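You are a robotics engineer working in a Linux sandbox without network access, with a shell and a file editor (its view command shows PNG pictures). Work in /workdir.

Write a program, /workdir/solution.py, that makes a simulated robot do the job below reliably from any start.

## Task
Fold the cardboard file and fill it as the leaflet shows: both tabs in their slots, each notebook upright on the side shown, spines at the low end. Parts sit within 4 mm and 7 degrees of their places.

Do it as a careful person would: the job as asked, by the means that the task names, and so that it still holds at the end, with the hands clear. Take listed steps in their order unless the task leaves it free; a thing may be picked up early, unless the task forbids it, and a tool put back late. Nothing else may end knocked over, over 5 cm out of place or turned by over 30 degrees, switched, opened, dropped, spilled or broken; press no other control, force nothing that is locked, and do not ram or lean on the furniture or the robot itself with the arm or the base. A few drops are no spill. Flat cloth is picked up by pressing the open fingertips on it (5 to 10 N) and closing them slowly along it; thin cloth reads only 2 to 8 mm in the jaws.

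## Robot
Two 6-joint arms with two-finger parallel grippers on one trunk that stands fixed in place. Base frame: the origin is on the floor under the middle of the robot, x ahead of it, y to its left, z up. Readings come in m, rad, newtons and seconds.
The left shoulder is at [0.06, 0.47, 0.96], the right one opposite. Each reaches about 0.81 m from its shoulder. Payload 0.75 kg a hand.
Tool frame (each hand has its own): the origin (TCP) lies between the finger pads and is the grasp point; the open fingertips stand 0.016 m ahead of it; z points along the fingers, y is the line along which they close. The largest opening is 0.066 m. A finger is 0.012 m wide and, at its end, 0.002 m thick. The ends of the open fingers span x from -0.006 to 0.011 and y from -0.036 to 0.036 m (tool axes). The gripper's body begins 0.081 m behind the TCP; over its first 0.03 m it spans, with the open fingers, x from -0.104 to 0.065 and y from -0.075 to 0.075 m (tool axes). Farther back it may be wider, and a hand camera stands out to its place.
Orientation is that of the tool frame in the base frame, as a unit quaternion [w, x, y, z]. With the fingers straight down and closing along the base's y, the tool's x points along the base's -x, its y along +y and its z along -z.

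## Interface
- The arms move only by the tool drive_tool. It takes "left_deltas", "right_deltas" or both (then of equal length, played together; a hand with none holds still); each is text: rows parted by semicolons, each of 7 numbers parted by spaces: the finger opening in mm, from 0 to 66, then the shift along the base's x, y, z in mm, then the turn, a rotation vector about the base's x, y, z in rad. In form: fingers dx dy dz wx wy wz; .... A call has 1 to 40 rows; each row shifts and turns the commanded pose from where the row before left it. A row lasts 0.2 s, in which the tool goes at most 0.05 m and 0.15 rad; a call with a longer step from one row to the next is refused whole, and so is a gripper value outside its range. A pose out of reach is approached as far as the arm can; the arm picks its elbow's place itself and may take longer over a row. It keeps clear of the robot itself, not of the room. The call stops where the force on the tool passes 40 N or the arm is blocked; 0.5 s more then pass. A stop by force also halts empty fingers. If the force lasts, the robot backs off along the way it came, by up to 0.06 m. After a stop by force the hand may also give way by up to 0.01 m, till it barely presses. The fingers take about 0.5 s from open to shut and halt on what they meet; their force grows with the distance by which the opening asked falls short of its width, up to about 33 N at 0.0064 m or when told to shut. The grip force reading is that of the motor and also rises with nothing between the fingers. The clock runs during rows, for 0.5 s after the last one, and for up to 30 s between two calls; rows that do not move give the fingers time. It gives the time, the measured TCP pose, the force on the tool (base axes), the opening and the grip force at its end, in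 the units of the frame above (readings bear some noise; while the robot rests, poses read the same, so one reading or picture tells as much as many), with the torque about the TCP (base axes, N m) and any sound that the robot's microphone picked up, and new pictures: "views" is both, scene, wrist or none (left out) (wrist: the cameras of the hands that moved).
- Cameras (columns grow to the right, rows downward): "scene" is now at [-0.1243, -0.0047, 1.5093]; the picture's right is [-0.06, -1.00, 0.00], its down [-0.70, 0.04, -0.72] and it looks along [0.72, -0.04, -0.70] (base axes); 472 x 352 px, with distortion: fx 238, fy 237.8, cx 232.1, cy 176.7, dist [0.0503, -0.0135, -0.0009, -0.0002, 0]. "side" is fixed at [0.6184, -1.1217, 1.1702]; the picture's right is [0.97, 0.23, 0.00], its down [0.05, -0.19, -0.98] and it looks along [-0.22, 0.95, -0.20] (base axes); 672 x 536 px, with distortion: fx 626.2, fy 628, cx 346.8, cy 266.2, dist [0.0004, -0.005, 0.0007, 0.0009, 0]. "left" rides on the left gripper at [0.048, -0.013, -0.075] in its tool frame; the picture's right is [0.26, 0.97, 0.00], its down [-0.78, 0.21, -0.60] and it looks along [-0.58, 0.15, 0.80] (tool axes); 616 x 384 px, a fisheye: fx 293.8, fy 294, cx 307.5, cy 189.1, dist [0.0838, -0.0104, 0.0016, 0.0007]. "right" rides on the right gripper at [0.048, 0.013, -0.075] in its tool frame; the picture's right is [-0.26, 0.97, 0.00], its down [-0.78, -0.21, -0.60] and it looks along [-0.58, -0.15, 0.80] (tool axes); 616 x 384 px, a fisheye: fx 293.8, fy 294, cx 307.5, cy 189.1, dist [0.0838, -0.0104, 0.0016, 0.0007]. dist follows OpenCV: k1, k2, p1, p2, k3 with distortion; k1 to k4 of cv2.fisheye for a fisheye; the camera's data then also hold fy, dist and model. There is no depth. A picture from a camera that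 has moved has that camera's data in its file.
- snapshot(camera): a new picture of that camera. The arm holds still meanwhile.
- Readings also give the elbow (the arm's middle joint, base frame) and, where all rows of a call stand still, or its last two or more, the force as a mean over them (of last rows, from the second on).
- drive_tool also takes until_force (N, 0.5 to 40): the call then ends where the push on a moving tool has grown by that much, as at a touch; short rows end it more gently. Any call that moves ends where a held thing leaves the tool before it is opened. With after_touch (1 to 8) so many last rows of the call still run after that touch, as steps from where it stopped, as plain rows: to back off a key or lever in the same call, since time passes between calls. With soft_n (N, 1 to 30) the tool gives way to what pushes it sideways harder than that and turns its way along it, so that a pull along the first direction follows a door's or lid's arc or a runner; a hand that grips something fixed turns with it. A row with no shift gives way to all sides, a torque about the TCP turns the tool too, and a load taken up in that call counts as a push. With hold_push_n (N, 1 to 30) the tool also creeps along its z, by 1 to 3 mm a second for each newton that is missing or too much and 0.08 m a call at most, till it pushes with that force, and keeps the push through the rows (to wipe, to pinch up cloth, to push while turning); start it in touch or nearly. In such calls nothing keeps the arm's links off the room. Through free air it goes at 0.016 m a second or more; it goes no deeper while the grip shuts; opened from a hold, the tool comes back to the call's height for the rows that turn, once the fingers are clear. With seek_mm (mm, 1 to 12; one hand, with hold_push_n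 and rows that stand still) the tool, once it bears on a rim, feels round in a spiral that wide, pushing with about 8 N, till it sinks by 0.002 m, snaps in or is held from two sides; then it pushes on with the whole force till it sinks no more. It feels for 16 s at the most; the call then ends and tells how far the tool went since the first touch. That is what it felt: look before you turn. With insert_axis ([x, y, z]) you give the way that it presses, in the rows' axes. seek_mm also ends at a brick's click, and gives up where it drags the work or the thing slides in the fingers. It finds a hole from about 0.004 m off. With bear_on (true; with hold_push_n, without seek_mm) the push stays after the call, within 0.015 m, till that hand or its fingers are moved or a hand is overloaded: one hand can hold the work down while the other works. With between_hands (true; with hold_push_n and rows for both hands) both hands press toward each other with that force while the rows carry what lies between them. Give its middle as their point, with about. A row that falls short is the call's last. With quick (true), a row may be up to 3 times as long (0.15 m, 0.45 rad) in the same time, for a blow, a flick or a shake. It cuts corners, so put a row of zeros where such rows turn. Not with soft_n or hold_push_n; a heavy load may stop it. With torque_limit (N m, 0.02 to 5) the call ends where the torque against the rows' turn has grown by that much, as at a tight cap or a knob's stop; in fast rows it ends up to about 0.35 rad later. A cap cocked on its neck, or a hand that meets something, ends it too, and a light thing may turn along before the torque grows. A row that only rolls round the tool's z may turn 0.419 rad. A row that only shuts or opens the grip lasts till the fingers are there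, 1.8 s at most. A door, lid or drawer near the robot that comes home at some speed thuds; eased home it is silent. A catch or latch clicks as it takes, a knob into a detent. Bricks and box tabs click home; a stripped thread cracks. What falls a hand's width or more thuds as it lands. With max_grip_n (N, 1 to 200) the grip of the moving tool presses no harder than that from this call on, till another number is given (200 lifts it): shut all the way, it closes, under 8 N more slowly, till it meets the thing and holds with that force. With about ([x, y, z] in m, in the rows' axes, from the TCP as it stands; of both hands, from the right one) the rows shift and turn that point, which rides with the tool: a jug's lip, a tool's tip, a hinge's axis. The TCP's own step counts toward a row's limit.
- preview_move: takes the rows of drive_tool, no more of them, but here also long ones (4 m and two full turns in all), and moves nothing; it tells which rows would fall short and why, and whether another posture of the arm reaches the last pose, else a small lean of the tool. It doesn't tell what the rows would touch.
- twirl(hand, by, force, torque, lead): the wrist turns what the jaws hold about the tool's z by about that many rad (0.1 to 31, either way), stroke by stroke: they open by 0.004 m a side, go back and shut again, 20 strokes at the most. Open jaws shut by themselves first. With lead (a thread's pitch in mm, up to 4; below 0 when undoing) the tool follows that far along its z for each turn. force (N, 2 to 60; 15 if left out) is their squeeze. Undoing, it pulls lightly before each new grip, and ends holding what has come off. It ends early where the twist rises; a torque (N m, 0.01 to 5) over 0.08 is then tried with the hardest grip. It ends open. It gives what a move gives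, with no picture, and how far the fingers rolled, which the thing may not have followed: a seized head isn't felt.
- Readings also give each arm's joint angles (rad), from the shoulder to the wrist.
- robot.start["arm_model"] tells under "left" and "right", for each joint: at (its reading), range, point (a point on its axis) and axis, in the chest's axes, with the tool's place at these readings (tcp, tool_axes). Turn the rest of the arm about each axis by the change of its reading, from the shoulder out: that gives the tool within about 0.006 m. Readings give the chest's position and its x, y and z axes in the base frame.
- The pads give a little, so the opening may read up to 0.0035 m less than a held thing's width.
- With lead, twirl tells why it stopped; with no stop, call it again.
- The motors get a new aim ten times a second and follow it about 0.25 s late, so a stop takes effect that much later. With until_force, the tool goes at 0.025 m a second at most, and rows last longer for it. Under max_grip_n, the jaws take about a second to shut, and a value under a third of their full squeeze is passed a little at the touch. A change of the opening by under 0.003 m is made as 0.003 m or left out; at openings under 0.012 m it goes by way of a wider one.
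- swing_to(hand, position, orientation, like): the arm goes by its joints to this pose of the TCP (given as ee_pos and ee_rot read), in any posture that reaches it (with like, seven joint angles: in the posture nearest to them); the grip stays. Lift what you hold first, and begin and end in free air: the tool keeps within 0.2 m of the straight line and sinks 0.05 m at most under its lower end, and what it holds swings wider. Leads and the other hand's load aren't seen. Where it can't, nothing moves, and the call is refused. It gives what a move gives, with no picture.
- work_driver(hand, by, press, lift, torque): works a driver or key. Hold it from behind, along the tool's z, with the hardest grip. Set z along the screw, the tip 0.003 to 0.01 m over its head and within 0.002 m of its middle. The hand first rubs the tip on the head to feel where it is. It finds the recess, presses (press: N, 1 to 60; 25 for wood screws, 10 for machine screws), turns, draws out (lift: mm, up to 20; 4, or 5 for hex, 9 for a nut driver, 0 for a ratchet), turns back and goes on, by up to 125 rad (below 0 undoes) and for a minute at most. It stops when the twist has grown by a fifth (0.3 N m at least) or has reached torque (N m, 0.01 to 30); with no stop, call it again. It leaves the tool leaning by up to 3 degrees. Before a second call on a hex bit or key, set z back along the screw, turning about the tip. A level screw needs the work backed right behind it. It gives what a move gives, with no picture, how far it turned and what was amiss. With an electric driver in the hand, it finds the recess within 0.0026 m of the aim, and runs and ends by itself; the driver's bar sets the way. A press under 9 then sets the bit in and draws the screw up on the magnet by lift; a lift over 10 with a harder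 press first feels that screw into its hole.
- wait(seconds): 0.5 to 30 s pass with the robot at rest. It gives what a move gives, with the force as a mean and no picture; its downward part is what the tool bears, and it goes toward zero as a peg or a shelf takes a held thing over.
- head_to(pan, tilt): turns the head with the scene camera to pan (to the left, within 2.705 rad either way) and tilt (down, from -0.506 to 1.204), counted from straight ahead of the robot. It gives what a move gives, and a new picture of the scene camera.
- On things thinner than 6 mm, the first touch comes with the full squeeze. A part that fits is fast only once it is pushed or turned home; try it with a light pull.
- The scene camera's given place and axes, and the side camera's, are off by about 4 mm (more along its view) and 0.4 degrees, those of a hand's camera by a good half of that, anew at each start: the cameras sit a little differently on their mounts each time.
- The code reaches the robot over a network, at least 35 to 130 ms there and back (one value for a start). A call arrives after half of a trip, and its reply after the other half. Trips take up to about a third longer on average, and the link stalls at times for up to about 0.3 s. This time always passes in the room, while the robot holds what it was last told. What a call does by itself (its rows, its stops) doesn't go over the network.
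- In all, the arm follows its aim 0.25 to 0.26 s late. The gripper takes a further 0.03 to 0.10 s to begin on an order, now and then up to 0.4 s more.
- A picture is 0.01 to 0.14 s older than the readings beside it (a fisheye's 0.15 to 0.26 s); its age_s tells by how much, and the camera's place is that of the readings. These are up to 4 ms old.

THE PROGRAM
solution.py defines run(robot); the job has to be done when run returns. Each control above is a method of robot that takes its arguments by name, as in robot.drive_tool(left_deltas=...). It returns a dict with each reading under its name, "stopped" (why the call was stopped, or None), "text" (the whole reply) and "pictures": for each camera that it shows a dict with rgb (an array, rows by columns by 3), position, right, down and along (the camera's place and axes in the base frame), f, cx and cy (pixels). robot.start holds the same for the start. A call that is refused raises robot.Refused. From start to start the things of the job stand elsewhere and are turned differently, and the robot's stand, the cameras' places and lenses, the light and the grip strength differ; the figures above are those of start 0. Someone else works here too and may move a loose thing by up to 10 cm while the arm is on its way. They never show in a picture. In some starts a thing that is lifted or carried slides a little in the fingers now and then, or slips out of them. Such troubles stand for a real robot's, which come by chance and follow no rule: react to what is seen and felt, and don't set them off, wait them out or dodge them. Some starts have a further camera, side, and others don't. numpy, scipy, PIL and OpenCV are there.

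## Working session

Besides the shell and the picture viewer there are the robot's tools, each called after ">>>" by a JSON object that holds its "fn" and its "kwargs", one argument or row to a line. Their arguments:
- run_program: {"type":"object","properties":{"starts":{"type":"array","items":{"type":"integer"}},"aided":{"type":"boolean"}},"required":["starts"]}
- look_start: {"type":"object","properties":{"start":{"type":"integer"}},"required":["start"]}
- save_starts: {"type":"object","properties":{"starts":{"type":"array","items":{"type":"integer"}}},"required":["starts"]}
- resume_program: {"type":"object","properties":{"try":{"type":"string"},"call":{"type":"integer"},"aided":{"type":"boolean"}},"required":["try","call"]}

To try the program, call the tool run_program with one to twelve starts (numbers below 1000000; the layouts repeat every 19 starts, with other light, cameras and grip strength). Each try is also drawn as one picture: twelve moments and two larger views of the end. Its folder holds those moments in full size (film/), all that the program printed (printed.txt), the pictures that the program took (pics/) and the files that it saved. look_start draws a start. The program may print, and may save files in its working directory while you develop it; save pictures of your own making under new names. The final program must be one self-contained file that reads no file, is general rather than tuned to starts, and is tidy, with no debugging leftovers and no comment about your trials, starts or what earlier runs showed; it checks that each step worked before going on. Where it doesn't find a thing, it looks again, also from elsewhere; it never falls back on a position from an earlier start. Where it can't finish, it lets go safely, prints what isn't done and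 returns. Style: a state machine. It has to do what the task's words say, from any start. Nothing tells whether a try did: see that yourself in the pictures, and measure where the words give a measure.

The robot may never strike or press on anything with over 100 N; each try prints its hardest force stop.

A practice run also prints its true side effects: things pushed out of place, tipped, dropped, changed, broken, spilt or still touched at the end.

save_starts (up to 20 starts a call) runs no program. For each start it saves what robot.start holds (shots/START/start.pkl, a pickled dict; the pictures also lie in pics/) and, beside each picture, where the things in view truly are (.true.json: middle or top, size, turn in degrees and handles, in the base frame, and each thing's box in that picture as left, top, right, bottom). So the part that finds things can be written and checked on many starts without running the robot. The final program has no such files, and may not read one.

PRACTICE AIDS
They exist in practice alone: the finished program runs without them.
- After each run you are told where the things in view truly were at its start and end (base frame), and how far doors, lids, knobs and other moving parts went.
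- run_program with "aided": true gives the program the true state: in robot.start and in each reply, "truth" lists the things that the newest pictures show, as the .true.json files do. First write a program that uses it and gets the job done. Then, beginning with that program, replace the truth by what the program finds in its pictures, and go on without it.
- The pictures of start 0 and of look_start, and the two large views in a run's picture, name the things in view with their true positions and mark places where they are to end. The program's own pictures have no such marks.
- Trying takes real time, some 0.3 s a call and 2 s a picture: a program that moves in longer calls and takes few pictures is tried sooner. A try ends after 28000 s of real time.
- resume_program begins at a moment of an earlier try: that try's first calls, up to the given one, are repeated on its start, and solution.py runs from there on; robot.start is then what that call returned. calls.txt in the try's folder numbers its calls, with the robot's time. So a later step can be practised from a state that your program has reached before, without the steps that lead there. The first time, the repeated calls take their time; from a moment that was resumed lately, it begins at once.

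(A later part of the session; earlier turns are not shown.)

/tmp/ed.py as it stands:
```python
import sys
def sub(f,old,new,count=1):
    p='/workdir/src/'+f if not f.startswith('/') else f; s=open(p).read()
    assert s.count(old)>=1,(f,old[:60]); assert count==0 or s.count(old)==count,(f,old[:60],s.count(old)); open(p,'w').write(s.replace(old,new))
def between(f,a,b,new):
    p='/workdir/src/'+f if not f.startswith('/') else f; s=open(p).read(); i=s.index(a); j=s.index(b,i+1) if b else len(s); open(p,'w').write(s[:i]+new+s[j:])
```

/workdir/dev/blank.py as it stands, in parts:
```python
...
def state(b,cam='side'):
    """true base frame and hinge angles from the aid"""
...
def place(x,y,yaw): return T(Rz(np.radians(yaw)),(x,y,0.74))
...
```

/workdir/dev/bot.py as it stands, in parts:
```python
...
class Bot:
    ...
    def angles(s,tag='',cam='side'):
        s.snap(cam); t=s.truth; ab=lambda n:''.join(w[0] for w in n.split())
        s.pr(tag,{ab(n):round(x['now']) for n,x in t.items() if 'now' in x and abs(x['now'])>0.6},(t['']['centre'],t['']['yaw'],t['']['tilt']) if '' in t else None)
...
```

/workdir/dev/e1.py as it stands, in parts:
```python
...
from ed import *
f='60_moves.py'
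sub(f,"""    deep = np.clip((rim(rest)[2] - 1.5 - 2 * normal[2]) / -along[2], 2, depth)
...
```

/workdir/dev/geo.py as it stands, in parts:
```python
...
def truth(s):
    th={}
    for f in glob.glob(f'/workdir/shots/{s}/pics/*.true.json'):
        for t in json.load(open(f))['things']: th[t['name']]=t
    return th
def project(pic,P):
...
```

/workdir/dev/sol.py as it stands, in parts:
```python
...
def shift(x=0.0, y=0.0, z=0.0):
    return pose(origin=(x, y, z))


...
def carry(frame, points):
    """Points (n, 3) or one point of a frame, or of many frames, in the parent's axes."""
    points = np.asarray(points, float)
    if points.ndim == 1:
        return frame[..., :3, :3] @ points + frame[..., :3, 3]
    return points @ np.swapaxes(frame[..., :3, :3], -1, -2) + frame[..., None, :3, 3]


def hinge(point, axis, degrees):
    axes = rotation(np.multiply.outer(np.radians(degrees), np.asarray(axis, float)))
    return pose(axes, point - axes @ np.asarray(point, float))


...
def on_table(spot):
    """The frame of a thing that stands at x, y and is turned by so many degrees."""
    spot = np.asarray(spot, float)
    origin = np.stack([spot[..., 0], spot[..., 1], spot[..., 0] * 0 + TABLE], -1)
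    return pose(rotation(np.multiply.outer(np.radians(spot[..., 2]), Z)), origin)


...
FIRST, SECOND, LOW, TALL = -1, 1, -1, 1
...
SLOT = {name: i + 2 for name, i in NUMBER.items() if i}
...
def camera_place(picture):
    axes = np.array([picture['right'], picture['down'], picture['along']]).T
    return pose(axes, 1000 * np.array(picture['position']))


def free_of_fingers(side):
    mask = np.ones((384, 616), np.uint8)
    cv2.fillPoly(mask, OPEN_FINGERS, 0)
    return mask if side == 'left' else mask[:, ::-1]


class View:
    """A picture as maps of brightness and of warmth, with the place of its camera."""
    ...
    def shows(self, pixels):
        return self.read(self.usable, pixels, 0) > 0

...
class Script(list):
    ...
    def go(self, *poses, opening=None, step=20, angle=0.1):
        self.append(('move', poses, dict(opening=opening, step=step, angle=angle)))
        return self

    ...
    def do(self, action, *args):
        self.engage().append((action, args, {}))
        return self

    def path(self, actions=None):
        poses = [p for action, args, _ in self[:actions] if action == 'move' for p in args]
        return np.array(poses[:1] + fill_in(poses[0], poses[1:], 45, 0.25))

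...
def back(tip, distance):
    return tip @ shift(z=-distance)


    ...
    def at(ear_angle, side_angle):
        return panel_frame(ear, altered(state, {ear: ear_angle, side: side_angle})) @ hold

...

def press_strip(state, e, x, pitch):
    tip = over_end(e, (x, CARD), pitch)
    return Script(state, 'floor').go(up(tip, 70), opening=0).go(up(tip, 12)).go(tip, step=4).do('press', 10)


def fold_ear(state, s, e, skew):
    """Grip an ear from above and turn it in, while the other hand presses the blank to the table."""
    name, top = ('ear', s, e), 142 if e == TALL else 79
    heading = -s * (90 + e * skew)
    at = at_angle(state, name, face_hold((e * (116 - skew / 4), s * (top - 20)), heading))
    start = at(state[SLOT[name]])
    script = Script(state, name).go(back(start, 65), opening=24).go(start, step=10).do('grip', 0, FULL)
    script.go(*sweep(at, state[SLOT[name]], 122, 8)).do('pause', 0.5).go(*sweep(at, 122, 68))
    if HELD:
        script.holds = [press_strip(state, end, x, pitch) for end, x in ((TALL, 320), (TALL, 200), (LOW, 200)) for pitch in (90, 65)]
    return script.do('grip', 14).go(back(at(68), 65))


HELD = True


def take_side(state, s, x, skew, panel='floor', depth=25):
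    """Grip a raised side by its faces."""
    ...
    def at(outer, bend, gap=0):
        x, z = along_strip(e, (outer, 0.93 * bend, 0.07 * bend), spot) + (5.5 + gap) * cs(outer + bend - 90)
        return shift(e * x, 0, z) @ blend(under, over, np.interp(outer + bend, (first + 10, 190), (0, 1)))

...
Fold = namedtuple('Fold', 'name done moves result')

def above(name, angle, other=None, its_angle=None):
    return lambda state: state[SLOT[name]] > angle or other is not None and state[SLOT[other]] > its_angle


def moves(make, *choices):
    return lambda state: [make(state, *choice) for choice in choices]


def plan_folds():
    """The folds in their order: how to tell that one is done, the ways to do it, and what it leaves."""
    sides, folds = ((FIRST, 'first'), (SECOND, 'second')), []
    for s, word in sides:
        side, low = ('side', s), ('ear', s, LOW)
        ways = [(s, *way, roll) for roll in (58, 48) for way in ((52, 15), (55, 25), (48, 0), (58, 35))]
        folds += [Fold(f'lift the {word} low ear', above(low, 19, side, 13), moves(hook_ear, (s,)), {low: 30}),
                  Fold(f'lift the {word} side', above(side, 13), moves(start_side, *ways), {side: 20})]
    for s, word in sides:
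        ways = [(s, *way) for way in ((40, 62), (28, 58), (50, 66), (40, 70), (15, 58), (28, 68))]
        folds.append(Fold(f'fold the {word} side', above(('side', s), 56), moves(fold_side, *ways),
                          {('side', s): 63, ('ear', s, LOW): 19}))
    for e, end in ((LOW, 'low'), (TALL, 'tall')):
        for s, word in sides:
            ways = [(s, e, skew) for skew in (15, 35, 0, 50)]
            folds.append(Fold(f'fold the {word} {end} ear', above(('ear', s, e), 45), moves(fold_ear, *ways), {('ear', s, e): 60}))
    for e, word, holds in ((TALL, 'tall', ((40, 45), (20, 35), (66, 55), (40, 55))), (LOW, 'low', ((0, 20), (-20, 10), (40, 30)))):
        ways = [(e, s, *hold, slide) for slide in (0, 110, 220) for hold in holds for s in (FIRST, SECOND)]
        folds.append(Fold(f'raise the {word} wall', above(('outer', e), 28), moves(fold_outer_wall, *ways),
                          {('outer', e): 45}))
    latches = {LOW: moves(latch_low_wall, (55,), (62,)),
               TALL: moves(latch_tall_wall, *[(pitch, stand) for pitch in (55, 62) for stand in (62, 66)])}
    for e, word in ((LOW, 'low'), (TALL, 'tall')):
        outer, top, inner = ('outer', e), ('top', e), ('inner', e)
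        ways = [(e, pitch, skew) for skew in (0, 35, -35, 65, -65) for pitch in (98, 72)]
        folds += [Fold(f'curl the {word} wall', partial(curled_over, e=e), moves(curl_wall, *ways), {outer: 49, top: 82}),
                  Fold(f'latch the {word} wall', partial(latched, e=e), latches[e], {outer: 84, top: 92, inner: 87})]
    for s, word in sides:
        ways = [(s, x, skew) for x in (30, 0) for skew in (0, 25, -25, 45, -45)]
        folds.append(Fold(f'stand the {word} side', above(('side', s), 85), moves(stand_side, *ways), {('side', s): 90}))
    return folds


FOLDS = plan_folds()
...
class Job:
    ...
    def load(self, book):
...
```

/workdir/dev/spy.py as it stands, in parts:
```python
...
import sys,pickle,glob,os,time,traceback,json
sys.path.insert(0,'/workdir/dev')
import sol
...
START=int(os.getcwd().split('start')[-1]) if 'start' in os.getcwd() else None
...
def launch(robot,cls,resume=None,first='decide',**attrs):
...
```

```bash
cd /workdir; cat > dev/e.py <<'E'
import sys; sys.path.insert(0,'/workdir/dev')
from ed import *
f='60_moves.py'
between(f,'def press_strip','def fold_ear','')
sub(f,'"""Grip an ear from above and turn it in, while the other hand presses the blank to the table."""','"""Grip an ear from above and turn it in."""')
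between(f,'    if HELD:','    return script.do(\'grip\', 14).go(back(at(68), 65))','')
sub(f,'HELD = True\n\n\n','')
between(f,'def above(','def moves(','''def above(angles):
    """A test for whether any of some creases has passed its angle."""
    return lambda state: any(state[SLOT[name]] > angle for name, angle in angles.items())


''')
sub(f,"above(low, 19, side, 13)","above({low: 19, side: 18})")
sub(f,"above(side, 13), moves(start_side, *ways), {side: 20})","above({side: 18}), moves(start_side, *ways), {side: 22})")
sub(f,"for roll in (58, 48) for way in","for roll in (58, 52) for way in")
sub(f,"""        folds.append(Fold(f'fold the {word} side', above(('side', s), 56), moves(fold_side, *ways),
                          {('side', s): 63, ('ear', s, LOW): 19}))""","""        done = above({('side', s): 57, **{('ear', other, TALL): 30 for other, _ in sides}})
        folds.append(Fold(f'fold the {word} side', done, moves(fold_side, *ways), {('side', s): 62, ('ear', s, LOW): 19}))""")
sub(f,"for e, end in ((LOW, 'low'), (TALL, 'tall')):\n        for s, word in sides:","for e, end in ((TALL, 'tall'), (LOW, 'low')):\n        for s, word in sides:")
sub(f,"above(('ear', s, e), 45)","above({('ear', s, e): 42})")
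sub(f,"above(('outer', e), 28)","above({('outer', e): 28})")
sub(f,"above(('side', s), 85)","above({('side', s): 85})")
E
python3 dev/e.py && python3 dev/build.py && cat > solution.py <<'E'
import sys; sys.path.insert(0,'/workdir/dev')
from spy import *
def run(robot):
    if START in (2,4):
        for i in (8,9): sol.FOLDS[i]=sol.FOLDS[i]._replace(done=lambda st:True)
    launch(robot,Aided,watch=('latch tall',),stands=2,MOST_TRIES=4,MOST_TROUBLES=4)
E
python3 -c "
import sys; sys.path.insert(0,'dev')
import sol
for i,f in enumerate(sol.FOLDS): print(i,f.name)"
```

```text
0 lift the first low ear
1 lift the first side
2 lift the second low ear
3 lift the second side
4 fold the first side
5 fold the second side
6 fold the first tall ear
7 fold the second tall ear
8 fold the first low ear
9 fold the second low ear
10 raise the tall wall
11 raise the low wall
12 curl the low wall
13 latch the low wall
14 curl the tall wall
15 latch the tall wall
16 stand the first side
17 stand the second side
```

>>> {"fn": "run_program", "kwargs": {
  "starts": [17,13,4,2],
  "aided": true
}}

```text
start 17: the program ran to its end; ended at 1464 s after 772 calls; force stops 1, the hardest at 40 N; side effects: none; picture: runs/080_start17/film.png
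truly, at the start (base frame, m): cardboard file middle [0.476, 0.315, 0.741], turned -85.0 degrees; orange notebook middle [0.462, -0.075, 0.842], turned -27.0 degrees; green notebook middle [0.429, -0.139, 0.855], turned -27.0 degrees; cardboard file first side tall ear middle [0.395, 0.2, 0.741], turned to 0.0 degrees (shut 90.0, open 0.0); cardboard file first side middle [0.395, 0.297, 0.741], turned to -0.0 degrees (shut 90.0, open 0.0); blue plug middle [0.532, -0.529, 0.746], turned 0.0 degrees; cardboard file tall outer wall middle [0.489, 0.158, 0.741], turned to 0.0 degrees (shut 90.0, open 0.0); cardboard file first side low ear middle [0.408, 0.417, 0.741], turned to 0.0 degrees (shut 90.0, open 0.0); cardboard file tall wall top middle [0.495, 0.094, 0.741], turned to -0.0 degrees (shut 90.0, open 0.0); green plug middle [0.63, -0.527, 0.746], turned 0.0 degrees; cardboard file second side middle [0.558, 0.311, 0.741], turned to -0.0 degrees (shut 90.0, open 0.0); cardboard file low outer wall middle [0.465, 0.441, 0.741], turned to 0.0 degrees (shut 90.0, open 0.0); cardboard file second side tall ear middle [0.574, 0.216, 0.741], turned to 0.0 degrees (shut 90.0, open 0.0); cardboard file low wall top middle [0.462, 0.474, 0.741], turned to -0.0 degrees (shut 90.0, open 0.0); cardboard file second side low ear middle [0.525, 0.427, 0.741], turned to 0.0 degrees (shut 90.0, open 0.0); cardboard file tall inner wall middle [0.5, 0.032, 0.741], turned to -0.0 degrees (shut 90.0, open 0.0)
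truly, at the end (base frame, m): cardboard file middle [0.381, 0.099, 0.741], turned 40.0 degrees; orange notebook middle [0.392, 0.089, 0.835], turned 40.0 degrees; green notebook middle [0.366, 0.106, 0.848], turned 39.0 degrees; blue plug middle [0.532, -0.529, 0.746], turned 0.0 degrees; cardboard file tall wall top middle [0.453, 0.159, 0.862], turned to 91.3 degrees (shut 90.0, open 0.0); green plug middle [0.63, -0.527, 0.746], turned 0.0 degrees; cardboard file second side tall ear middle [0.433, 0.184, 0.801], turned to 89.0 degrees (shut 90.0, open 0.0); cardboard file tall outer wall middle [0.456, 0.161, 0.802], turned to 89.8 degrees (shut 90.0, open 0.0); cardboard file tall inner wall middle [0.451, 0.157, 0.803], turned to 88.4 degrees (shut 90.0, open 0.0); green plug middle [0.682, -0.535, 0.746], turned 0.0 degrees
truly, parts that move: cardboard file first side tall ear turns from 90 (shut) to 0 (open) degrees: 0 at the start, -0.2 to 117.8 on the way, 89 at the end; cardboard file first side turns from 90 (shut) to 0 (open) degrees: -0 at the start, -0 to 121.1 on the way, 90.6 at the end; cardboard file tall outer wall turns from 90 (shut) to 0 (open) degrees: 0 at the start, -1.2 to 91 on the way, 89.8 at the end; cardboard file first side low ear turns from 90 (shut) to 0 (open) degrees: 0 at the start, 0 to 120.5 on the way, 89 at the end; cardboard file tall wall top turns from 90 (shut) to 0 (open) degrees: -0 at the start, -0 to 157.1 on the way, 91.3 at the end; cardboard file second side turns from 90 (shut) to 0 (open) degrees: -0 at the start, -0.1 to 122.5 on the way, 76.4 at the end; cardboard file low outer wall turns from 90 (shut) to 0 (open) degrees: 0 at the start, -1.6 to 97.1 on the way, 89.5 at the end; cardboard file second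 side tall ear turns from 90 (shut) to 0 (open) degrees: 0 at the start, 0 to 115.6 on the way, 89 at the end

start 13: the program ran to its end; ended at 1367 s after 734 calls; force stops 1, the hardest at 40 N; side effects: none; picture: runs/080_start13/film.png
truly, at the start (base frame, m): cardboard file middle [0.403, 0.194, 0.741], turned -73.0 degrees; orange notebook middle [0.687, -0.124, 0.842], turned 24.0 degrees; green notebook middle [0.716, -0.19, 0.855], turned 24.0 degrees; cardboard file first side middle [0.328, 0.159, 0.741], turned to -0.0 degrees (shut 90.0, open 0.0); cardboard file first side tall ear middle [0.348, 0.065, 0.741], turned to 0.0 degrees (shut 90.0, open 0.0); cardboard file tall outer wall middle [0.449, 0.043, 0.741], turned to 0.0 degrees (shut 90.0, open 0.0); cardboard file first side low ear middle [0.316, 0.279, 0.741], turned to 0.0 degrees (shut 90.0, open 0.0); cardboard file second side middle [0.484, 0.206, 0.741], turned to -0.0 degrees (shut 90.0, open 0.0); cardboard file second side tall ear middle [0.52, 0.117, 0.741], turned to 0.0 degrees (shut 90.0, open 0.0); cardboard file low outer wall middle [0.366, 0.315, 0.741], turned to 0.0 degrees (shut 90.0, open 0.0); cardboard file tall inner wall middle [0.485, -0.078, 0.741], turned to -0.0 degrees (shut 90.0, open 0.0); cardboard file tall wall top middle [0.467, -0.019, 0.741], turned to -0.0 degrees (shut 90.0, open 0.0); cardboard file second side low ear middle [0.428, 0.313, 0.741], turned to 0.0 degrees (shut 90.0, open 0.0); cardboard file low wall top middle [0.357, 0.346, 0.741], turned to -0.0 degrees (shut 90.0, open 0.0); cardboard file low inner wall middle [0.348, 0.376, 0.741], turned to -0.0 degrees (shut 90.0, open 0.0); notebook rack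 middle [0.701, -0.157, 0.775], turned -66.0 degrees
truly, at the end (base frame, m): cardboard file middle [0.401, 0.143, 0.741], turned 101.0 degrees; orange notebook middle [0.417, 0.146, 0.835], turned 101.0 degrees; green notebook middle [0.388, 0.129, 0.848], turned 100.0 degrees; cardboard file tall wall top middle [0.383, 0.235, 0.862], turned to 91.5 degrees (shut 90.0, open 0.0); cardboard file first side tall ear middle [0.401, 0.239, 0.8], turned to 89.0 degrees (shut 90.0, open 0.0); cardboard file tall outer wall middle [0.382, 0.239, 0.802], turned to 89.8 degrees (shut 90.0, open 0.0); cardboard file tall inner wall middle [0.384, 0.232, 0.803], turned to 88.2 degrees (shut 90.0, open 0.0); cardboard file second side tall ear middle [0.366, 0.232, 0.8], turned to 89.0 degrees (shut 90.0, open 0.0); file leaflet middle [0.689, 0.343, 0.873], turned -49.0 degrees; blue cloth middle [0.46, 0.672, 0.759], its own corners [[0.412, 0.765, 0.741], [0.438, 0.656, 0.741], [0.513, 0.543, 0.741], [0.503, 0.777, 0.745]], 25% lying open
truly, parts that move: cardboard file first side turns from 90 (shut) to 0 (open) degrees: -0 at the start, -0 to 120.1 on the way, 89.6 at the end; cardboard file first side tall ear turns from 90 (shut) to 0 (open) degrees: 0 at the start, -0.3 to 117.3 on the way, 89 at the end; cardboard file tall outer wall turns from 90 (shut) to 0 (open) degrees: 0 at the start, -1.4 to 91 on the way, 89.8 at the end; cardboard file first side low ear turns from 90 (shut) to 0 (open) degrees: 0 at the start, 0 to 120.6 on the way, 89 at the end; cardboard file second side turns from 90 (shut) to 0 (open) degrees: -0 at the start, -0 to 118.8 on the way, 90.6 at the end; cardboard file second side tall ear turns from 90 (shut) to 0 (open) degrees: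 0 at the start, 0 to 117.7 on the way, 89 at the end; cardboard file low outer wall turns from 90 (shut) to 0 (open) degrees: 0 at the start, -2 to 97.3 on the way, 89.5 at the end; cardboard file tall inner wall turns from 90 (shut) to 0 (open) degrees: -0 at the start, -0.1 to 100.7 on the way, 88.2 at the end

start 4: the program ran to its end; ended at 871 s after 499 calls; force stops 0; side effects: none; picture: runs/080_start4/film.png
truly, at the start (base frame, m): cardboard file middle [0.415, 0.301, 0.741], turned -108.0 degrees; orange notebook middle [0.38, -0.111, 0.842], turned -25.0 degrees; green notebook middle [0.349, -0.176, 0.855], turned -25.0 degrees; notebook rack middle [0.364, -0.143, 0.775], turned -115.0 degrees; cardboard file tall inner wall middle [0.325, 0.031, 0.741], turned to -0.0 degrees (shut 90.0, open 0.0); cardboard file tall wall top middle [0.345, 0.091, 0.741], turned to -0.0 degrees (shut 90.0, open 0.0); cardboard file tall outer wall middle [0.365, 0.151, 0.741], turned to 0.0 degrees (shut 90.0, open 0.0); cardboard file first side tall ear middle [0.296, 0.228, 0.741], turned to 0.0 degrees (shut 90.0, open 0.0); cardboard file first side middle [0.334, 0.316, 0.741], turned to -0.0 degrees (shut 90.0, open 0.0); cardboard file second side tall ear middle [0.466, 0.171, 0.741], turned to 0.0 degrees (shut 90.0, open 0.0); cardboard file second side middle [0.489, 0.264, 0.741], turned to -0.0 degrees (shut 90.0, open 0.0); cardboard file first side low ear middle [0.394, 0.421, 0.741], turned to 0.0 degrees (shut 90.0, open 0.0); cardboard file low outer wall middle [0.455, 0.421, 0.741], turned to 0.0 degrees (shut 90.0, open 0.0); cardboard file second side low ear middle [0.504, 0.384, 0.741], turned to 0.0 degrees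 (shut 90.0, open 0.0); cardboard file low wall top middle [0.465, 0.452, 0.741], turned to -0.0 degrees (shut 90.0, open 0.0); cardboard file low inner wall middle [0.475, 0.482, 0.741], turned to -0.0 degrees (shut 90.0, open 0.0)
truly, at the end (base frame, m): cardboard file middle [0.345, 0.118, 0.741], turned -113.0 degrees; orange notebook middle [0.379, -0.112, 0.842], turned -24.0 degrees; green notebook middle [0.349, -0.176, 0.855], turned -25.0 degrees; blue plug middle [0.482, -0.579, 0.746], turned 0.0 degrees; cardboard file low inner wall middle [0.392, 0.231, 0.807], turned to 72.2 degrees (shut 90.0, open 0.0); cardboard file low wall top middle [0.4, 0.249, 0.784], turned to 22.1 degrees (shut 90.0, open 0.0); green plug middle [0.58, -0.577, 0.746], turned 0.0 degrees; cardboard file low outer wall middle [0.391, 0.228, 0.762], turned to 43.2 degrees (shut 90.0, open 0.0); cardboard file first side low ear middle [0.353, 0.224, 0.771], turned to 58.2 degrees (shut 90.0, open 0.0); green plug middle [0.632, -0.585, 0.746], turned 0.0 degrees; cardboard file second side low ear middle [0.422, 0.197, 0.769], turned to 51.5 degrees (shut 90.0, open 0.0)
truly, parts that move: cardboard file tall inner wall turns from 90 (shut) to 0 (open) degrees: -0 at the start, -0 to 2.4 on the way, 0.2 at the end; cardboard file tall wall top turns from 90 (shut) to 0 (open) degrees: -0 at the start, -0.1 to 3.8 on the way, 0.1 at the end; cardboard file tall outer wall turns from 90 (shut) to 0 (open) degrees: 0 at the start, -1 to 89.3 on the way, 37.4 at the end; cardboard file first side tall ear turns from 90 (shut) to 0 (open) degrees: 0 at the start, 0 to 119.1 on the way, 63.1 at the end; cardboard file first side turns from 90 (shut) to 0 (open) degrees: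 -0 at the start, -0 to 121.6 on the way, 63.6 at the end; cardboard file second side tall ear turns from 90 (shut) to 0 (open) degrees: 0 at the start, 0 to 111.9 on the way, 59 at the end; cardboard file second side turns from 90 (shut) to 0 (open) degrees: -0 at the start, -0 to 120.9 on the way, 50.8 at the end; cardboard file first side low ear turns from 90 (shut) to 0 (open) degrees: 0 at the start, 0 to 99.2 on the way, 58.2 at the end

start 2: the program ran to its end; ended at 1213 s after 625 calls; force stops 2, the hardest at 42 N; side effects: none; picture: runs/080_start2/film.png
truly, at the start (base frame, m): cardboard file middle [0.435, 0.309, 0.741], turned -102.0 degrees; orange notebook middle [0.467, -0.107, 0.842], turned 20.0 degrees; green notebook middle [0.492, -0.174, 0.855], turned 20.0 degrees; blue plug middle [0.482, -0.579, 0.746], turned 0.0 degrees; cardboard file first side tall ear middle [0.325, 0.223, 0.741], turned to 0.0 degrees (shut 90.0, open 0.0); cardboard file first side middle [0.353, 0.315, 0.741], turned to -0.0 degrees (shut 90.0, open 0.0); cardboard file tall outer wall middle [0.402, 0.155, 0.741], turned to 0.0 degrees (shut 90.0, open 0.0); cardboard file tall wall top middle [0.389, 0.092, 0.741], turned to -0.0 degrees (shut 90.0, open 0.0); green plug middle [0.58, -0.577, 0.746], turned 0.0 degrees; cardboard file second side tall ear middle [0.501, 0.186, 0.741], turned to 0.0 degrees (shut 90.0, open 0.0); cardboard file second side middle [0.512, 0.281, 0.741], turned to -0.0 degrees (shut 90.0, open 0.0); cardboard file first side low ear middle [0.4, 0.426, 0.741], turned to 0.0 degrees (shut 90.0, open 0.0); cardboard file tall inner wall middle [0.376, 0.031, 0.741], turned to -0.0 degrees (shut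 90.0, open 0.0); cardboard file low outer wall middle [0.461, 0.433, 0.741], turned to 0.0 degrees (shut 90.0, open 0.0); green plug middle [0.632, -0.585, 0.746], turned 0.0 degrees; cardboard file second side low ear middle [0.514, 0.402, 0.741], turned to 0.0 degrees (shut 90.0, open 0.0)
truly, at the end (base frame, m): cardboard file middle [0.289, 0.063, 0.741], turned -93.0 degrees; orange notebook middle [0.392, -0.156, 0.842], turned 41.0 degrees; green notebook middle [0.431, -0.216, 0.855], turned 42.0 degrees; blue plug middle [0.482, -0.579, 0.746], turned 0.0 degrees; green plug middle [0.58, -0.577, 0.746], turned 0.0 degrees; cardboard file tall inner wall middle [0.278, -0.175, 0.864], turned to 4.4 degrees (shut 90.0, open 0.0); green plug middle [0.632, -0.585, 0.746], turned 0.0 degrees
truly, parts that move: cardboard file first side tall ear turns from 90 (shut) to 0 (open) degrees: 0 at the start, 0 to 118.8 on the way, 63 at the end; cardboard file first side turns from 90 (shut) to 0 (open) degrees: -0 at the start, -0 to 121.1 on the way, 54.3 at the end; cardboard file tall outer wall turns from 90 (shut) to 0 (open) degrees: 0 at the start, -2.3 to 89.3 on the way, 38.7 at the end; cardboard file tall wall top turns from 90 (shut) to 0 (open) degrees: -0 at the start, -2.7 to 5.6 on the way, 2 at the end; cardboard file second side tall ear turns from 90 (shut) to 0 (open) degrees: 0 at the start, -0.2 to 118.4 on the way, 64 at the end; cardboard file second side turns from 90 (shut) to 0 (open) degrees: -0 at the start, -0 to 110.8 on the way, 45.6 at the end; cardboard file first side low ear turns from 90 (shut) to 0 (open) degrees: 0 at the start, 0 to 98.5 on the way, 56.6 at the end; cardboard file tall inner wall turns from 90 (shut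) to 0 (open) degrees: -0 at the start, -2.4 to 8.9 on the way, 4.4 at the end
Trouble: the left arm was stopped on its way
```

```bash
cd /workdir; dev/o . "fold 1 side" | cut -c1-150 | grep -v "(look)"
```

```text
080_start13
 281 fold 2 side:2(0.28) @270,375,-90 F 61/17/0 S 38/22/0 L 0/0/0 T 0/0/0 STOP the force on the tool passed its limit at 40 N
080_start17
 216 fold 2 side:0(0.48) @356,357,-90 F 62/16/0 S 54/21/0 L 1/1/0 T 0/0/0 STOP the force on the tool passed its limit at 40 N
 601 curl tall:2(0.32) @423,218,130 F 50/86/63 S 50/86/62 L 86/85/94 T 45/84/2 SHORT left hand out of reach, approached as far as the arm can: row 6 (
080_start2
 51 begin @435,309,-102 F 0/0/0 S 0/0/0 L 0/0/0 T 0/0/0? REFUSED swing_to it found no way there; nothing moved
 263 fold 2 side:1(0.48) @276,338,-104 F 65/16/0 S 39/18/0 L 1/0/1 T 0/0/0 STOP the force on the tool passed its limit at 42 N
 286 fold 2 side:2(0.38) @281,344,-104 F 63/16/0 S 58/18/0 L 0/1/1 T 0/0/0 STOP the force on the tool passed its limit at 41 N
 524 latch low:1(0.41) @287,240,-77 F 51/54/63 S 46/53/64 L 45/68/59 T 0/2/4 slip STOP the arm was blocked RECOVER
      1 Trouble: the left arm was stopped on its way
080_start4
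```

```bash
cd /workdir; dev/o . "fold first side" | cut -c1-150 | grep -v "(look)"
```

```text
080_start13
 170 fold 1 side:2(0.47) @497,111,-75 F 20/24/0 S 20/30/0 L 0/0/0 T 0/0/0? slip
 193 fold 1 side:3(0.29) @520,105,-78 F 45/24/0 S 20/30/0 L 0/0/0 T 0/0/0? 
 215 fold 1 side:0(0.29) @522,103,-78 F 63/17/0 S 20/30/0 L 0/0/0 T 0/0/0 
 233 slide l [340 380 -90] @339,378,-90 F 63/17/0 S 20/30/0 L 0/0/0 T 0/0/0? 
 256 fold 2 side:0(0.42) @298,376,-90 F 62/17/0 S 22/22/0 L 0/0/0 T 0/0/0 
 281 fold 2 side:2(0.28) @270,375,-90 F 61/17/0 S 38/22/0 L 0/0/0 T 0/0/0 STOP the force on the tool passed its limit at 40 N
 299 slide l [340 380 -90] @342,380,-89 F 61/17/0 S 38/22/0 L 1/0/0 T 0/0/0 
 322 fold 2 side:3(0.51) @337,382,-87 F 60/18/0 S 48/21/0 L 0/0/0 T 0/0/0 
 346 fold 2 side:1(0.42) @335,379,-88 F 60/18/0 S 62/18/0 L 1/1/0 T 0/0/0 
 362 fold 1 tall ear:0(0.40) @333,380,-85 F 60/18/62 S 62/18/0 L 1/1/0 T 0/0/0 
 379 fold 2 tall ear:0(0.40) @338,383,-88 F 60/18/62 S 61/18/63 L 1/1/0 T 0/0/0 
 396 fold 1 low ear:1(0.19) @334,381,-89 F 60/64/62 S 61/18/63 L 1/1/0 T 0/0/0 
 414 fold 2 low ear:1(0.35) @334,380,-88 F 60/64/62 S 60/64/63 L 0/1/0 T 0/0/0 
 433 slide l [ 500 100 -100] @505,100,-99 F 60/64/62 S 60/64/63 L 1/0/0 T 0/0/0 
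 452 raise tall:16(0.33) @506,97,-100 F 59/64/62 S 55/64/63 L 1/0/0 T 34/1/1 
 470 raise low:4(0.41) @507,99,-100 F 57/64/62 S 55/64/63 L 47/1/1 T 37/1/1 
 499 curl low:5(0.34) @511,100,-100 F 56/64/62 S 54/64/63 L 53/67/14 T 37/1/1 
 531 latch low:0(0.35) @510,81,-100 F 50/86/62 S 50/86/63 L 86/82/98 T 34/1/1 slip slip click
 564 curl tall:17(0.29) @513,81,-101 F 50/86/62 S 50/86/63 L 86/81/98 T 45/84/2 
 581 slide l [400 140 100] @399,140,101 F 50/86/62 S 50/86/63 L 86/81/98 T 44/83/2 
 81/99/75 foot 77.8 6.2 dx 12 tilt 0 tip [109 -1 35] w 25 slip slip slip
 68/113/64 foot 84.3 6.3 dx 0 tilt 1 tip [105 1 38] w 14 
 91/80/100 foot 90.8 4.7 dx 1 tilt 0 tip [95 2 37] w 9 click
 87/80/100 foot 90.6 5.1 dx -3 tilt 0 tip [94 1 36] w 13 
 90/80/100 foot 90.8 4.8 dx 1 tilt 0 tip [95 2 36] w 9 
 86/81/99 foot 90.2 5.2 dx -5 tilt 0 tip [93 1 37] w 14 
 88/81/99 foot 90.9 4.9 dx 0 tilt 0 tip [95 2 37] w 9 
 89/91/89 foot 91.0 3.6 dx 0 tilt 0 tip [95 2 34] w 9 
 89/91/88 foot 89.7 3.6 dx 0 tilt 0 tip [95 2 34] w 14 
 89/91/88 foot 89.7 3.6 dx 0 tilt 0 tip [94 1 34] w 40 
 655 latch tall:0(0.35) @400,140,100 F 50/86/84 S 50/86/84 L 86/80/99 T 84/91/88 
 673 stand 1 side:2(0.33) @399,138,100 F 90/89/89 S 50/89/89 L 90/80/99 T 90/92/88 
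 691 stand 2 side:6(0.28) @400,138,100 F 90/89/89 S 91/89/89 L 90/80/99 T 90/92/88 
 713 orange:12(0.32) @401,143,101 F 90/89/89 S 91/89/89 L 90/80/99 T 90/92/88 
 orange [ -0.05 -16.65 2.5 ] yaw 0 tilt 0
 733 green:24(0.32) @401,143,101 F 90/89/89 S 91/89/89 L 90/82/98 T 90/92/88 
 orange [ -0.06 -16.65 2.5 ] yaw 0 tilt 0
 green [-11.25 15.05 3. ] yaw -1 tilt 0
080_start17
 151 fold 1 side:0(0.44) @481,301,-86 F 54/21/0 S 24/32/0 L 0/1/0 T 0/0/0 
 174 fold 1 side:1(0.46) @486,298,-86 F 64/16/0 S 24/32/0 L 0/1/0 T 0/0/0 
 193 slide l [360 360 -90] @358,358,-90 F 64/16/0 S 24/32/0 L 0/1/1 T 0/0/0 
 216 fold 2 side:0(0.48) @356,357,-90 F 62/16/0 S 54/21/0 L 1/1/0 T 0/0/0 STOP the force on the tool passed its limit at 40 N
 239 fold 2 side:1(0.48) @355,356,-91 F 61/16/0 S 65/17/0 L 1/1/0 T 0/0/0 
 257 fold 1 tall ear:0(0.42) @352,358,-88 F 61/16/63 S 64/17/0 L 0/1/0 T 0/0/0 
 274 fold 2 tall ear:0(0.35) @358,361,-92 F 61/16/62 S 63/17/62 L 1/1/0 T 0/0/0 
 291 fold 1 low ear:1(0.37) @356,360,-93 F 61/65/62 S 63/17/62 L 1/1/0 T 0/0/0? 
 307 fold 2 low ear:0(0.42) @354,361,-93 F 61/65/62 S 59/62/62 L 0/1/0 T 0/0/0 
 324 raise tall:17(0.40) @353,360,-93 F 56/65/62 S 59/62/62 L 0/1/0 T 35/1/1 
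 342 slide l [ 420 180 -110] @423,179,-109 F 56/65/62 S 59/62/62 L 1/0/0 T 35/1/1 
 359 raise low:4(0.40) @425,181,-109 F 57/65/62 S 59/62/62 L 47/1/1 T 37/1/1 
 389 curl low:0(0.36) @426,181,-109 F 57/65/62 S 55/62/62 L 53/68/15 T 37/1/1 
 421 latch low:0(0.44) @417,162,-109 F 51/86/62 S 51/86/61 L 86/76/103 T 34/1/1 slip slip slip slip
 435 slide l [400 180 100] @402,186,100 F 51/65/62 S 51/62/61 L 53/74/64 T 35/1/1 
 449 slide l [400 160 40] @400,159,40 F 51/65/62 S 52/62/61 L 53/74/64 T 34/1/1 
 480 latch low:1(0.50) @412,144,49 F 50/63/62 S 51/62/61 L 52/74/64 T 38/1/1 slip
 496 slide l [400 160 40] @401,163,40 F 50/63/62 S 52/62/61 L 52/74/64 T 37/1/1 
 526 latch low:0(0.46) @391,174,32 F 50/64/62 S 50/62/61 L 53/74/64 T 36/1/1 slip slip
 556 latch low:1(0.23) @406,182,32 F 50/86/62 S 50/86/61 L 86/80/99 T 34/1/1 slip slip
 570 slide l [420 220 130] @424,217,130 F 50/86/62 S 50/86/61 L 86/85/94 T 34/1/1 click
 601 curl tall:2(0.32) @423,218,130 F 50/86/63 S 50/86/62 L 86/85/94 T 45/84/2 SHORT left hand out of reach, approached as far as the arm can: row 6 (
 80/103/70 foot 77.0 6.4 dx 8 tilt 0 tip [106 0 34] w 24 
 69/110/67 foot 84.6 6.3 dx -1 tilt 1 tip [103 -1 39] w 13 
 91/83/98 foot 90.7 4.4 dx -0 tilt 0 tip [94 0 36] w 9 click
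 87/84/97 foot 90.7 4.7 dx -4 tilt 0 tip [94 0 37] w 13 
 90/83/97 foot 91.0 4.4 dx -1 tilt 0 tip [93 1 37] w 9 
 86/83/96 foot 90.3 4.8 dx -8 tilt 1 tip [90 -1 38] w 14 
 85/84/96 foot 90.0 5.0 dx -5 tilt 0 tip [93 -1 39] w 11 
 88/90/90 foot 91.0 3.7 dx -4 tilt 0 tip [91 -1 34] w 9 
 84/91/88 foot 89.7 4.2 dx -4 tilt 0 tip [92 -1 34] w 14 
 84/91/88 foot 89.7 4.2 dx -4 tilt 0 tip [92 -2 34] w 40 
 677 latch tall:0(0.30) @427,216,130 F 49/86/84 S 49/86/84 L 86/85/94 T 84/91/88 
 696 stand 1 side:0(0.41) @428,214,129 F 91/89/89 S 49/89/89 L 90/85/94 T 90/91/88 
 715 stand 2 side:0(0.58) @429,216,129 F 91/89/89 S 91/89/89 L 90/85/94 T 90/91/88 
 730 slide l [380 100 40] @381,99,40 F 91/89/89 S 91/89/89 L 90/85/94 T 90/91/88 
 751 orange:10(0.42) @381,99,40 F 91/89/89 S 91/89/89 L 90/85/94 T 90/91/88 
 orange [ 2.15 -14.55 2.5 ] yaw 0 tilt 0
 771 green:14(0.48) @381,99,40 F 91/89/89 S 76/89/89 L 90/85/94 T 90/91/88 
 orange [ 2.06 -14.61 2.5 ] yaw 0 tilt 0
 green [-7.07 15.09 3. ] yaw -1 tilt 0
080_start2
 51 begin @435,309,-102 F 0/0/0 S 0/0/0 L 0/0/0 T 0/0/0? REFUSED swing_to it found no way there; nothing moved
 174 fold 1 side:0(0.48) @438,274,-87 F 48/20/0 S 19/25/0 L 1/0/0 T 0/0/0 
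 198 fold 1 side:1(0.44) @442,273,-87 F 64/16/0 S 19/25/0 L 0/1/0? T 0/0/0 
 218 slide l [ 340 320 -100] @340,319,-100 F 64/16/0 S 19/25/0 L 0/0/1 T 0/0/0 
 241 fold 2 side:0(0.45) @304,326,-99 F 62/16/0 S 21/18/0 L 0/0/1 T 0/0/0? 
 263 fold 2 side:1(0.48) @276,338,-104 F 65/16/0 S 39/18/0 L 1/0/1 T 0/0/0 STOP the force on the tool passed its limit at 42 N
 286 fold 2 side:2(0.38) @281,344,-104 F 63/16/0 S 58/18/0 L 0/1/1 T 0/0/0 STOP the force on the tool passed its limit at 41 N
 305 slide l [ 440 440 -120] @442,441,-120 F 63/16/0 S 58/18/0 L 1/0/1? T 0/0/0 
 322 fold 1 tall ear:1(0.53) @441,444,-119 F 62/16/63 S 57/18/0 L 0/0/1? T 0/0/0 
 338 fold 2 tall ear:1(0.34) @443,443,-120 F 62/16/63 S 56/18/64 L 1/0/0 T 0/0/0 
 357 raise tall:8(0.37) @445,443,-119 F 61/16/63 S 52/18/64 L 0/0/0? T 35/1/1 
 377 slide l [ 420 120 -110] @424,119,-110 F 60/16/63 S 52/18/64 L 1/0/0 T 32/0/1 
 395 raise low:4(0.50) @426,126,-108 F 60/56/63 S 46/51/64 L 43/1/1 T 36/0/1 
 425 curl low:0(0.44) @427,129,-107 F 59/58/63 S 46/52/64 L 46/61/19 T 36/0/1 
 456 latch low:0(0.39) @414,139,-151 F 56/53/63 S 47/51/64 L 41/54/55 T 10/-3/-2 slip slip
 472 slide l [420 260 -60] @430,254,-65 F 58/53/63 S 47/51/64 L 39/54/55 T 19/0/-2? 
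 490 raise tall:18(0.30) @431,254,-65 F 58/53/63 S 47/51/64 L 41/55/55 T 35/1/1 
 524 latch low:1(0.41) @287,240,-77 F 51/54/63 S 46/53/64 L 45/68/59 T 0/2/4 slip STOP the arm was blocked RECOVER
 544 slide l [ 420 120 -120] @418,119,-119 F 51/53/63 S 46/52/64 L 44/68/59 T 0/1/4 
 562 raise tall:16(0.28) @417,114,-121 F 53/53/63 S 46/52/64 L 44/68/59 T 34/2/4 
 593 latch low:0(0.32) @366,96,-107 F 50/55/63 S 46/54/64 L 48/68/60 T 39/2/4 slip
 624 latch low:1(0.57) @289,63,-93 F 54/57/63 S 46/53/64 L 47/66/62 T 39/2/4 slip
      1 Trouble: the left arm was stopped on its way
080_start4
 172 fold 1 side:0(0.43) @390,320,-99 F 54/22/0 S 24/32/0 L 1/0/0 T 0/0/0 
 196 fold 1 side:1(0.47) @393,319,-99 F 65/17/0 S 24/32/0 L 1/1/0? T 0/0/0 
 219 fold 2 side:3(0.29) @390,316,-99 F 62/17/0 S 55/23/0 L 1/1/0 T 0/0/0 
 242 fold 2 side:0(0.25) @386,313,-99 F 62/17/0 S 64/16/0 L 1/1/0 T 0/0/0? 
 260 fold 1 tall ear:0(0.45) @384,315,-97 F 62/17/63 S 64/16/0 L 0/1/0 T 0/0/0 
 278 fold 2 tall ear:2(0.25) @372,313,-95 F 62/17/63 S 58/16/59 L 1/1/0 T 0/0/0 
 295 raise tall:16(0.32) @370,309,-96 F 62/17/63 S 54/16/59 L 1/1/0 T 35/1/1 
 312 raise low:4(0.38) @372,314,-95 F 61/56/63 S 51/51/59 L 42/1/1 T 37/1/1 
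 327 slide l [380 220 -70] @380,224,-70 F 61/54/63 S 51/51/59 L 40/1/1 T 37/1/1 
 357 curl low:0(0.40) @382,226,-70 F 60/58/63 S 51/53/59 L 45/60/28 T 36/1/1 
 388 latch low:0(0.38) @529,263,-90 F 52/53/63 S 54/51/59 L 37/28/48 T 38/0/0 slip slip
 404 slide l [ 360 120 -130] @362,121,-130 F 52/53/63 S 54/51/59 L 37/28/48 T 37/1/1 
 436 latch low:1(0.52) @361,114,-118 F 52/53/63 S 51/52/59 L 43/20/52 T 37/0/0 
 467 latch low:0(0.53) @333,121,-111 F 55/54/63 S 51/52/59 L 44/34/72 T 39/0/0 slip
 498 latch low:1(0.48) @345,118,-113 F 64/58/63 S 51/52/59 L 43/22/72 T 37/0/0 
```

View /workdir/runs/080_start13/film.png

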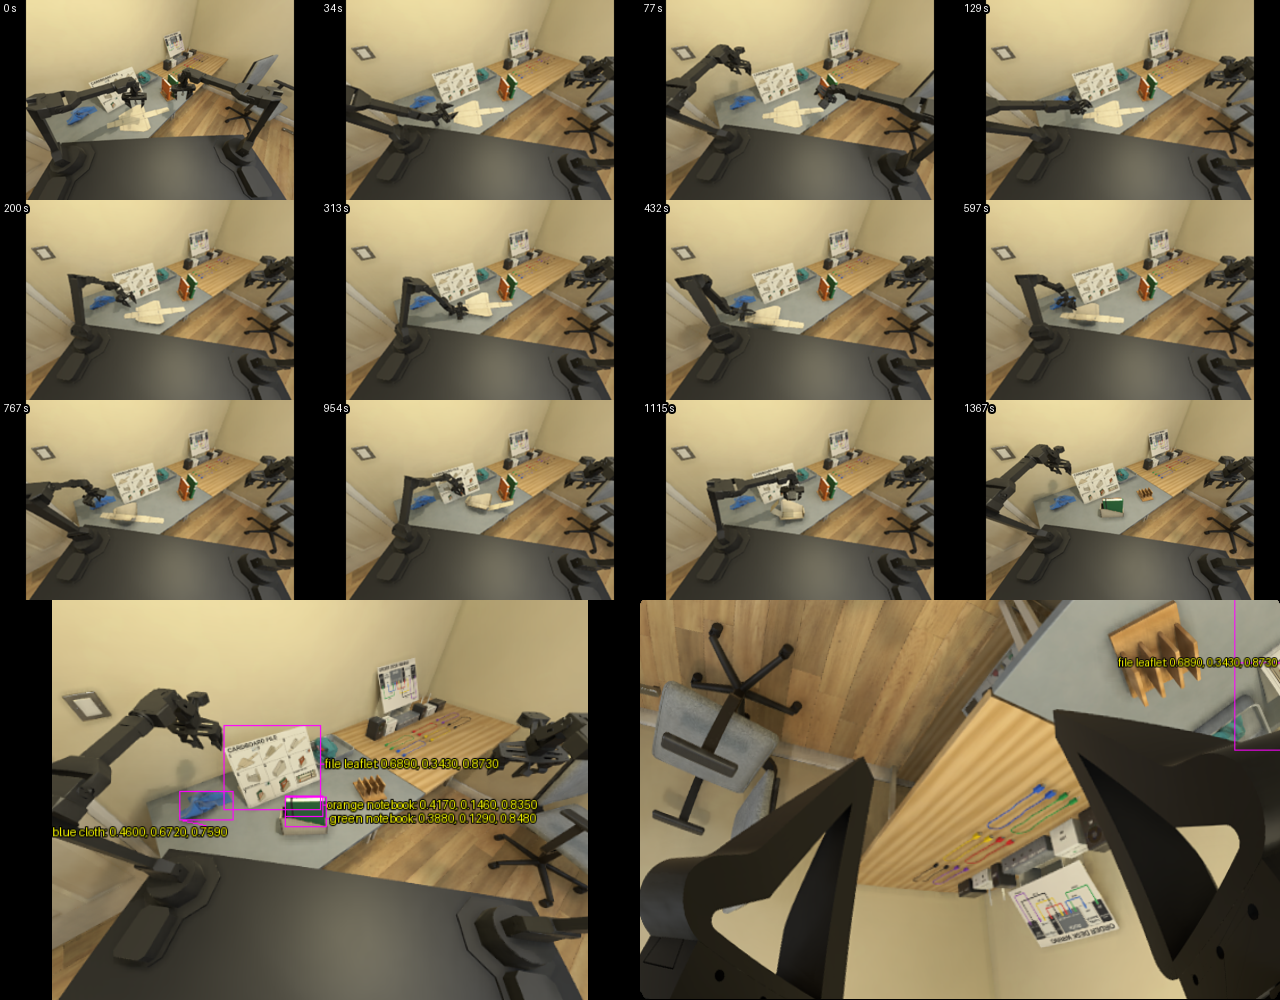

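```bash
cd /workdir; ls runs/080_start13 runs/080_start13/film; grep -n "def fold_side" -A14 dev/src_077/60_moves.py; grep -n "fold_side" -B2 -A2 dev/src_077/60_moves.py | tail -8; cat dev/leaf.py; python3 - <<'E'
import json,glob
for f in sorted(glob.glob('/workdir/shots/0/pics/*true.json'))[:4]:
    d=json.load(open(f))
    for t in (d if isinstance(d,list) else d.get('things',[])):
        if 'notebook' in t['name']: print(f[-22:],t)
E
```

```text
runs/080_start13:
calls.txt
data.pkl
film
film.png
out.txt
pics
printed.txt
solution.py
start.pkl

runs/080_start13/film:
00_0s.png
01_34s.png
02_77s.png
03_129s.png
04_200s.png
05_313s.png
06_432s.png
07_597s.png
08_767s.png
09_954s.png
10_1115s.png
11_1367s.png
166:def fold_side(state, s, x, skew, slope):
167-    name = 'side', s
168-    script, hold, slope = scoop(state, name, np.array([x, s * side_top(x)]), (skew - 90) * s, slope, 36, 22)
169-    at = at_angle(state, name, hold)
170-    script.go(*sweep(at, slope, 102, 6)).do('pause', 0.5).go(*sweep(at, 102, 54))
171-    return let_go(script, at(54), 24, 60)
172-
173-
174-def take_side(state, s, x, skew, panel='floor', depth=25):
175-    """Grip a raised side by its faces."""
176-    at = at_angle(state, ('side', s), face_hold((x, s * (side_top(x) - depth)), (skew - 90) * s))
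177-    rest = at(state[SLOT['side', s]])
178-    return Script(state, panel).go(back(rest, depth + 47), opening=36).go(rest, step=12).do('grip', 0, FULL), at, rest
179-
180-
167-    name = 'side', s
168-    script, hold, slope = scoop(state, name, np.array([x, s * side_top(x)]), (skew - 90) * s, slope, 36, 22)
--
360-    for s, word in ((FIRST, 'first'), (SECOND, 'second')):
361-        ways = [(s, x, skew, slope) for slope in (55, 65) for x, skew in ((45, 20), (70, 0), (45, 40), (70, -20))]
362:        folds.append(Fold(f'fold the {word} side', above(('side', s), 35), moves(fold_side, *ways), {('side', s): 50}))
363-    for e, word, holds in ((TALL, 'tall', ((40, 45), (20, 35), (66, 55), (40, 55))), (LOW, 'low', ((0, 20), (-20, 10), (40, 30)))):
364-        ways = [(e, s, *hold, slide) for slide in (0, 110, 220) for hold in holds for s in (FIRST, SECOND)]
import sys; sys.path.insert(0,'/workdir/dev')
from geo import *
from lib import *
for s in range(19):
    th=truth(s); print(s,th.get('file leaflet',{}).get('centre'),th.get('file leaflet',{}).get('yaw'),th.get('file leaflet',{}).get('size'),[k for k in th if not k.startswith('cardboard')], th.get('notebook rack',{}).get('centre'),th.get('notebook rack',{}).get('yaw'))
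ics/000_left.true.json {'name': 'orange notebook', 'centre': [0.638, -0.188, 0.842], 'size': [0.15, 0.022, 0.185], 'yaw': 75.0, 'tilt': 0, 'foot_top_z': [0.75, 0.935], 'box': [15, 204, 100, 277]}
ics/000_left.true.json {'name': 'green notebook', 'centre': [0.708, -0.207, 0.855], 'size': [0.155, 0.024, 0.21], 'yaw': 75.0, 'tilt': 0, 'foot_top_z': [0.75, 0.96], 'box': [33, 261, 49, 280]}
cs/000_right.true.json {'name': 'orange notebook', 'centre': [0.638, -0.188, 0.842], 'size': [0.15, 0.022, 0.185], 'yaw': 75.0, 'tilt': 0, 'foot_top_z': [0.75, 0.935]}
cs/000_right.true.json {'name': 'green notebook', 'centre': [0.708, -0.207, 0.855], 'size': [0.155, 0.024, 0.21], 'yaw': 75.0, 'tilt': 0, 'foot_top_z': [0.75, 0.96], 'box': [585, 206, 607, 232]}
cs/000_scene.true.json {'name': 'orange notebook', 'centre': [0.638, -0.188, 0.842], 'size': [0.15, 0.022, 0.185], 'yaw': 75.0, 'tilt': 0, 'foot_top_z': [0.75, 0.935], 'box': [247, 142, 287, 182]}
cs/000_scene.true.json {'name': 'green notebook', 'centre': [0.708, -0.207, 0.855], 'size': [0.155, 0.024, 0.21], 'yaw': 75.0, 'tilt': 0, 'foot_top_z': [0.75, 0.96], 'box': [250, 127, 289, 147]}
ics/000_side.true.json {'name': 'orange notebook', 'centre': [0.638, -0.188, 0.842], 'size': [0.15, 0.022, 0.185], 'yaw': 75.0, 'tilt': 0, 'foot_top_z': [0.75, 0.935], 'box': [475, 290, 522, 438]}
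ics/000_side.true.json {'name': 'green notebook', 'centre': [0.708, -0.207, 0.855], 'size': [0.155, 0.024, 0.21], 'yaw': 75.0, 'tilt': 0, 'foot_top_z': [0.75, 0.96], 'box': [525, 279, 571, 450]}
```

```bash
cd /workdir; ls dev/*.png; cat > dev/leaf2.py <<'E'
import sys; sys.path.insert(0,'/workdir/dev')
from spy import *
from geo import truth
best=[]
for run in sorted(glob.glob('runs/0[0-9]*')):
    s=int(run.split('start')[1])%19; t=truth(s).get('file leaflet')
    if not t: continue
    F=on_table((*1000*np.array(t['centre'][:2]),t['yaw']))@shift(0,-26,133)@hinge((0,0,0),X,-28)
    P=carry(F,np.array([(60,0,-150),(210,0,-150),(210,0,-30),(60,0,-30.)]))
    for f in glob.glob(run+'/pics/*_left.json')+glob.glob(run+'/pics/*_right.json'):
        c=json.load(open(f))
        if 'position' not in c: continue
        v=View.__new__(View); v.lens=c; v.place=camera_place(c); side='left' if 'left' in f else 'right'; v.usable=free_of_fingers(side)
        q=v.project(P)
        if v.shows(q).all() and (((P-v.eye)@v.place[:3,2])>0).all(): best.append((cv2.contourArea(q.astype(np.float32)),f,F,v))
best.sort(key=lambda b:-b[0]); ims=[]
for a,f,F,v in best[:4]:
    print(a,f); u,w=np.meshgrid(np.arange(20,240,.4),np.arange(0,-170,-.4)); q=v.project(carry(F,np.c_[u.ravel(),0*u.ravel(),w.ravel()])).reshape(*u.shape,2).astype(np.float32)
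    ims.append(cv2.remap(cv2.imread(f[:-4]+'png'),q[...,0],q[...,1],cv2.INTER_CUBIC))
cv2.imwrite('dev/a.png',np.vstack([np.hstack(ims[:2]),np.hstack(ims[2:])]))
E
python3 dev/leaf2.py
```

```text
dev/a.png
dev/m_left0.png
dev/m_left1.png
dev/m_scene0.png
dev/m_scene1.png
dev/m_side0.png
dev/m_side1.png
20076.676740185358 runs/072_start9/pics/337_left.json
13387.656435114332 runs/070_start9/pics/317_left.json
11414.40554672113 runs/072_start3/pics/417_left.json
9409.408525912324 runs/072_start3/pics/419_left.json
```

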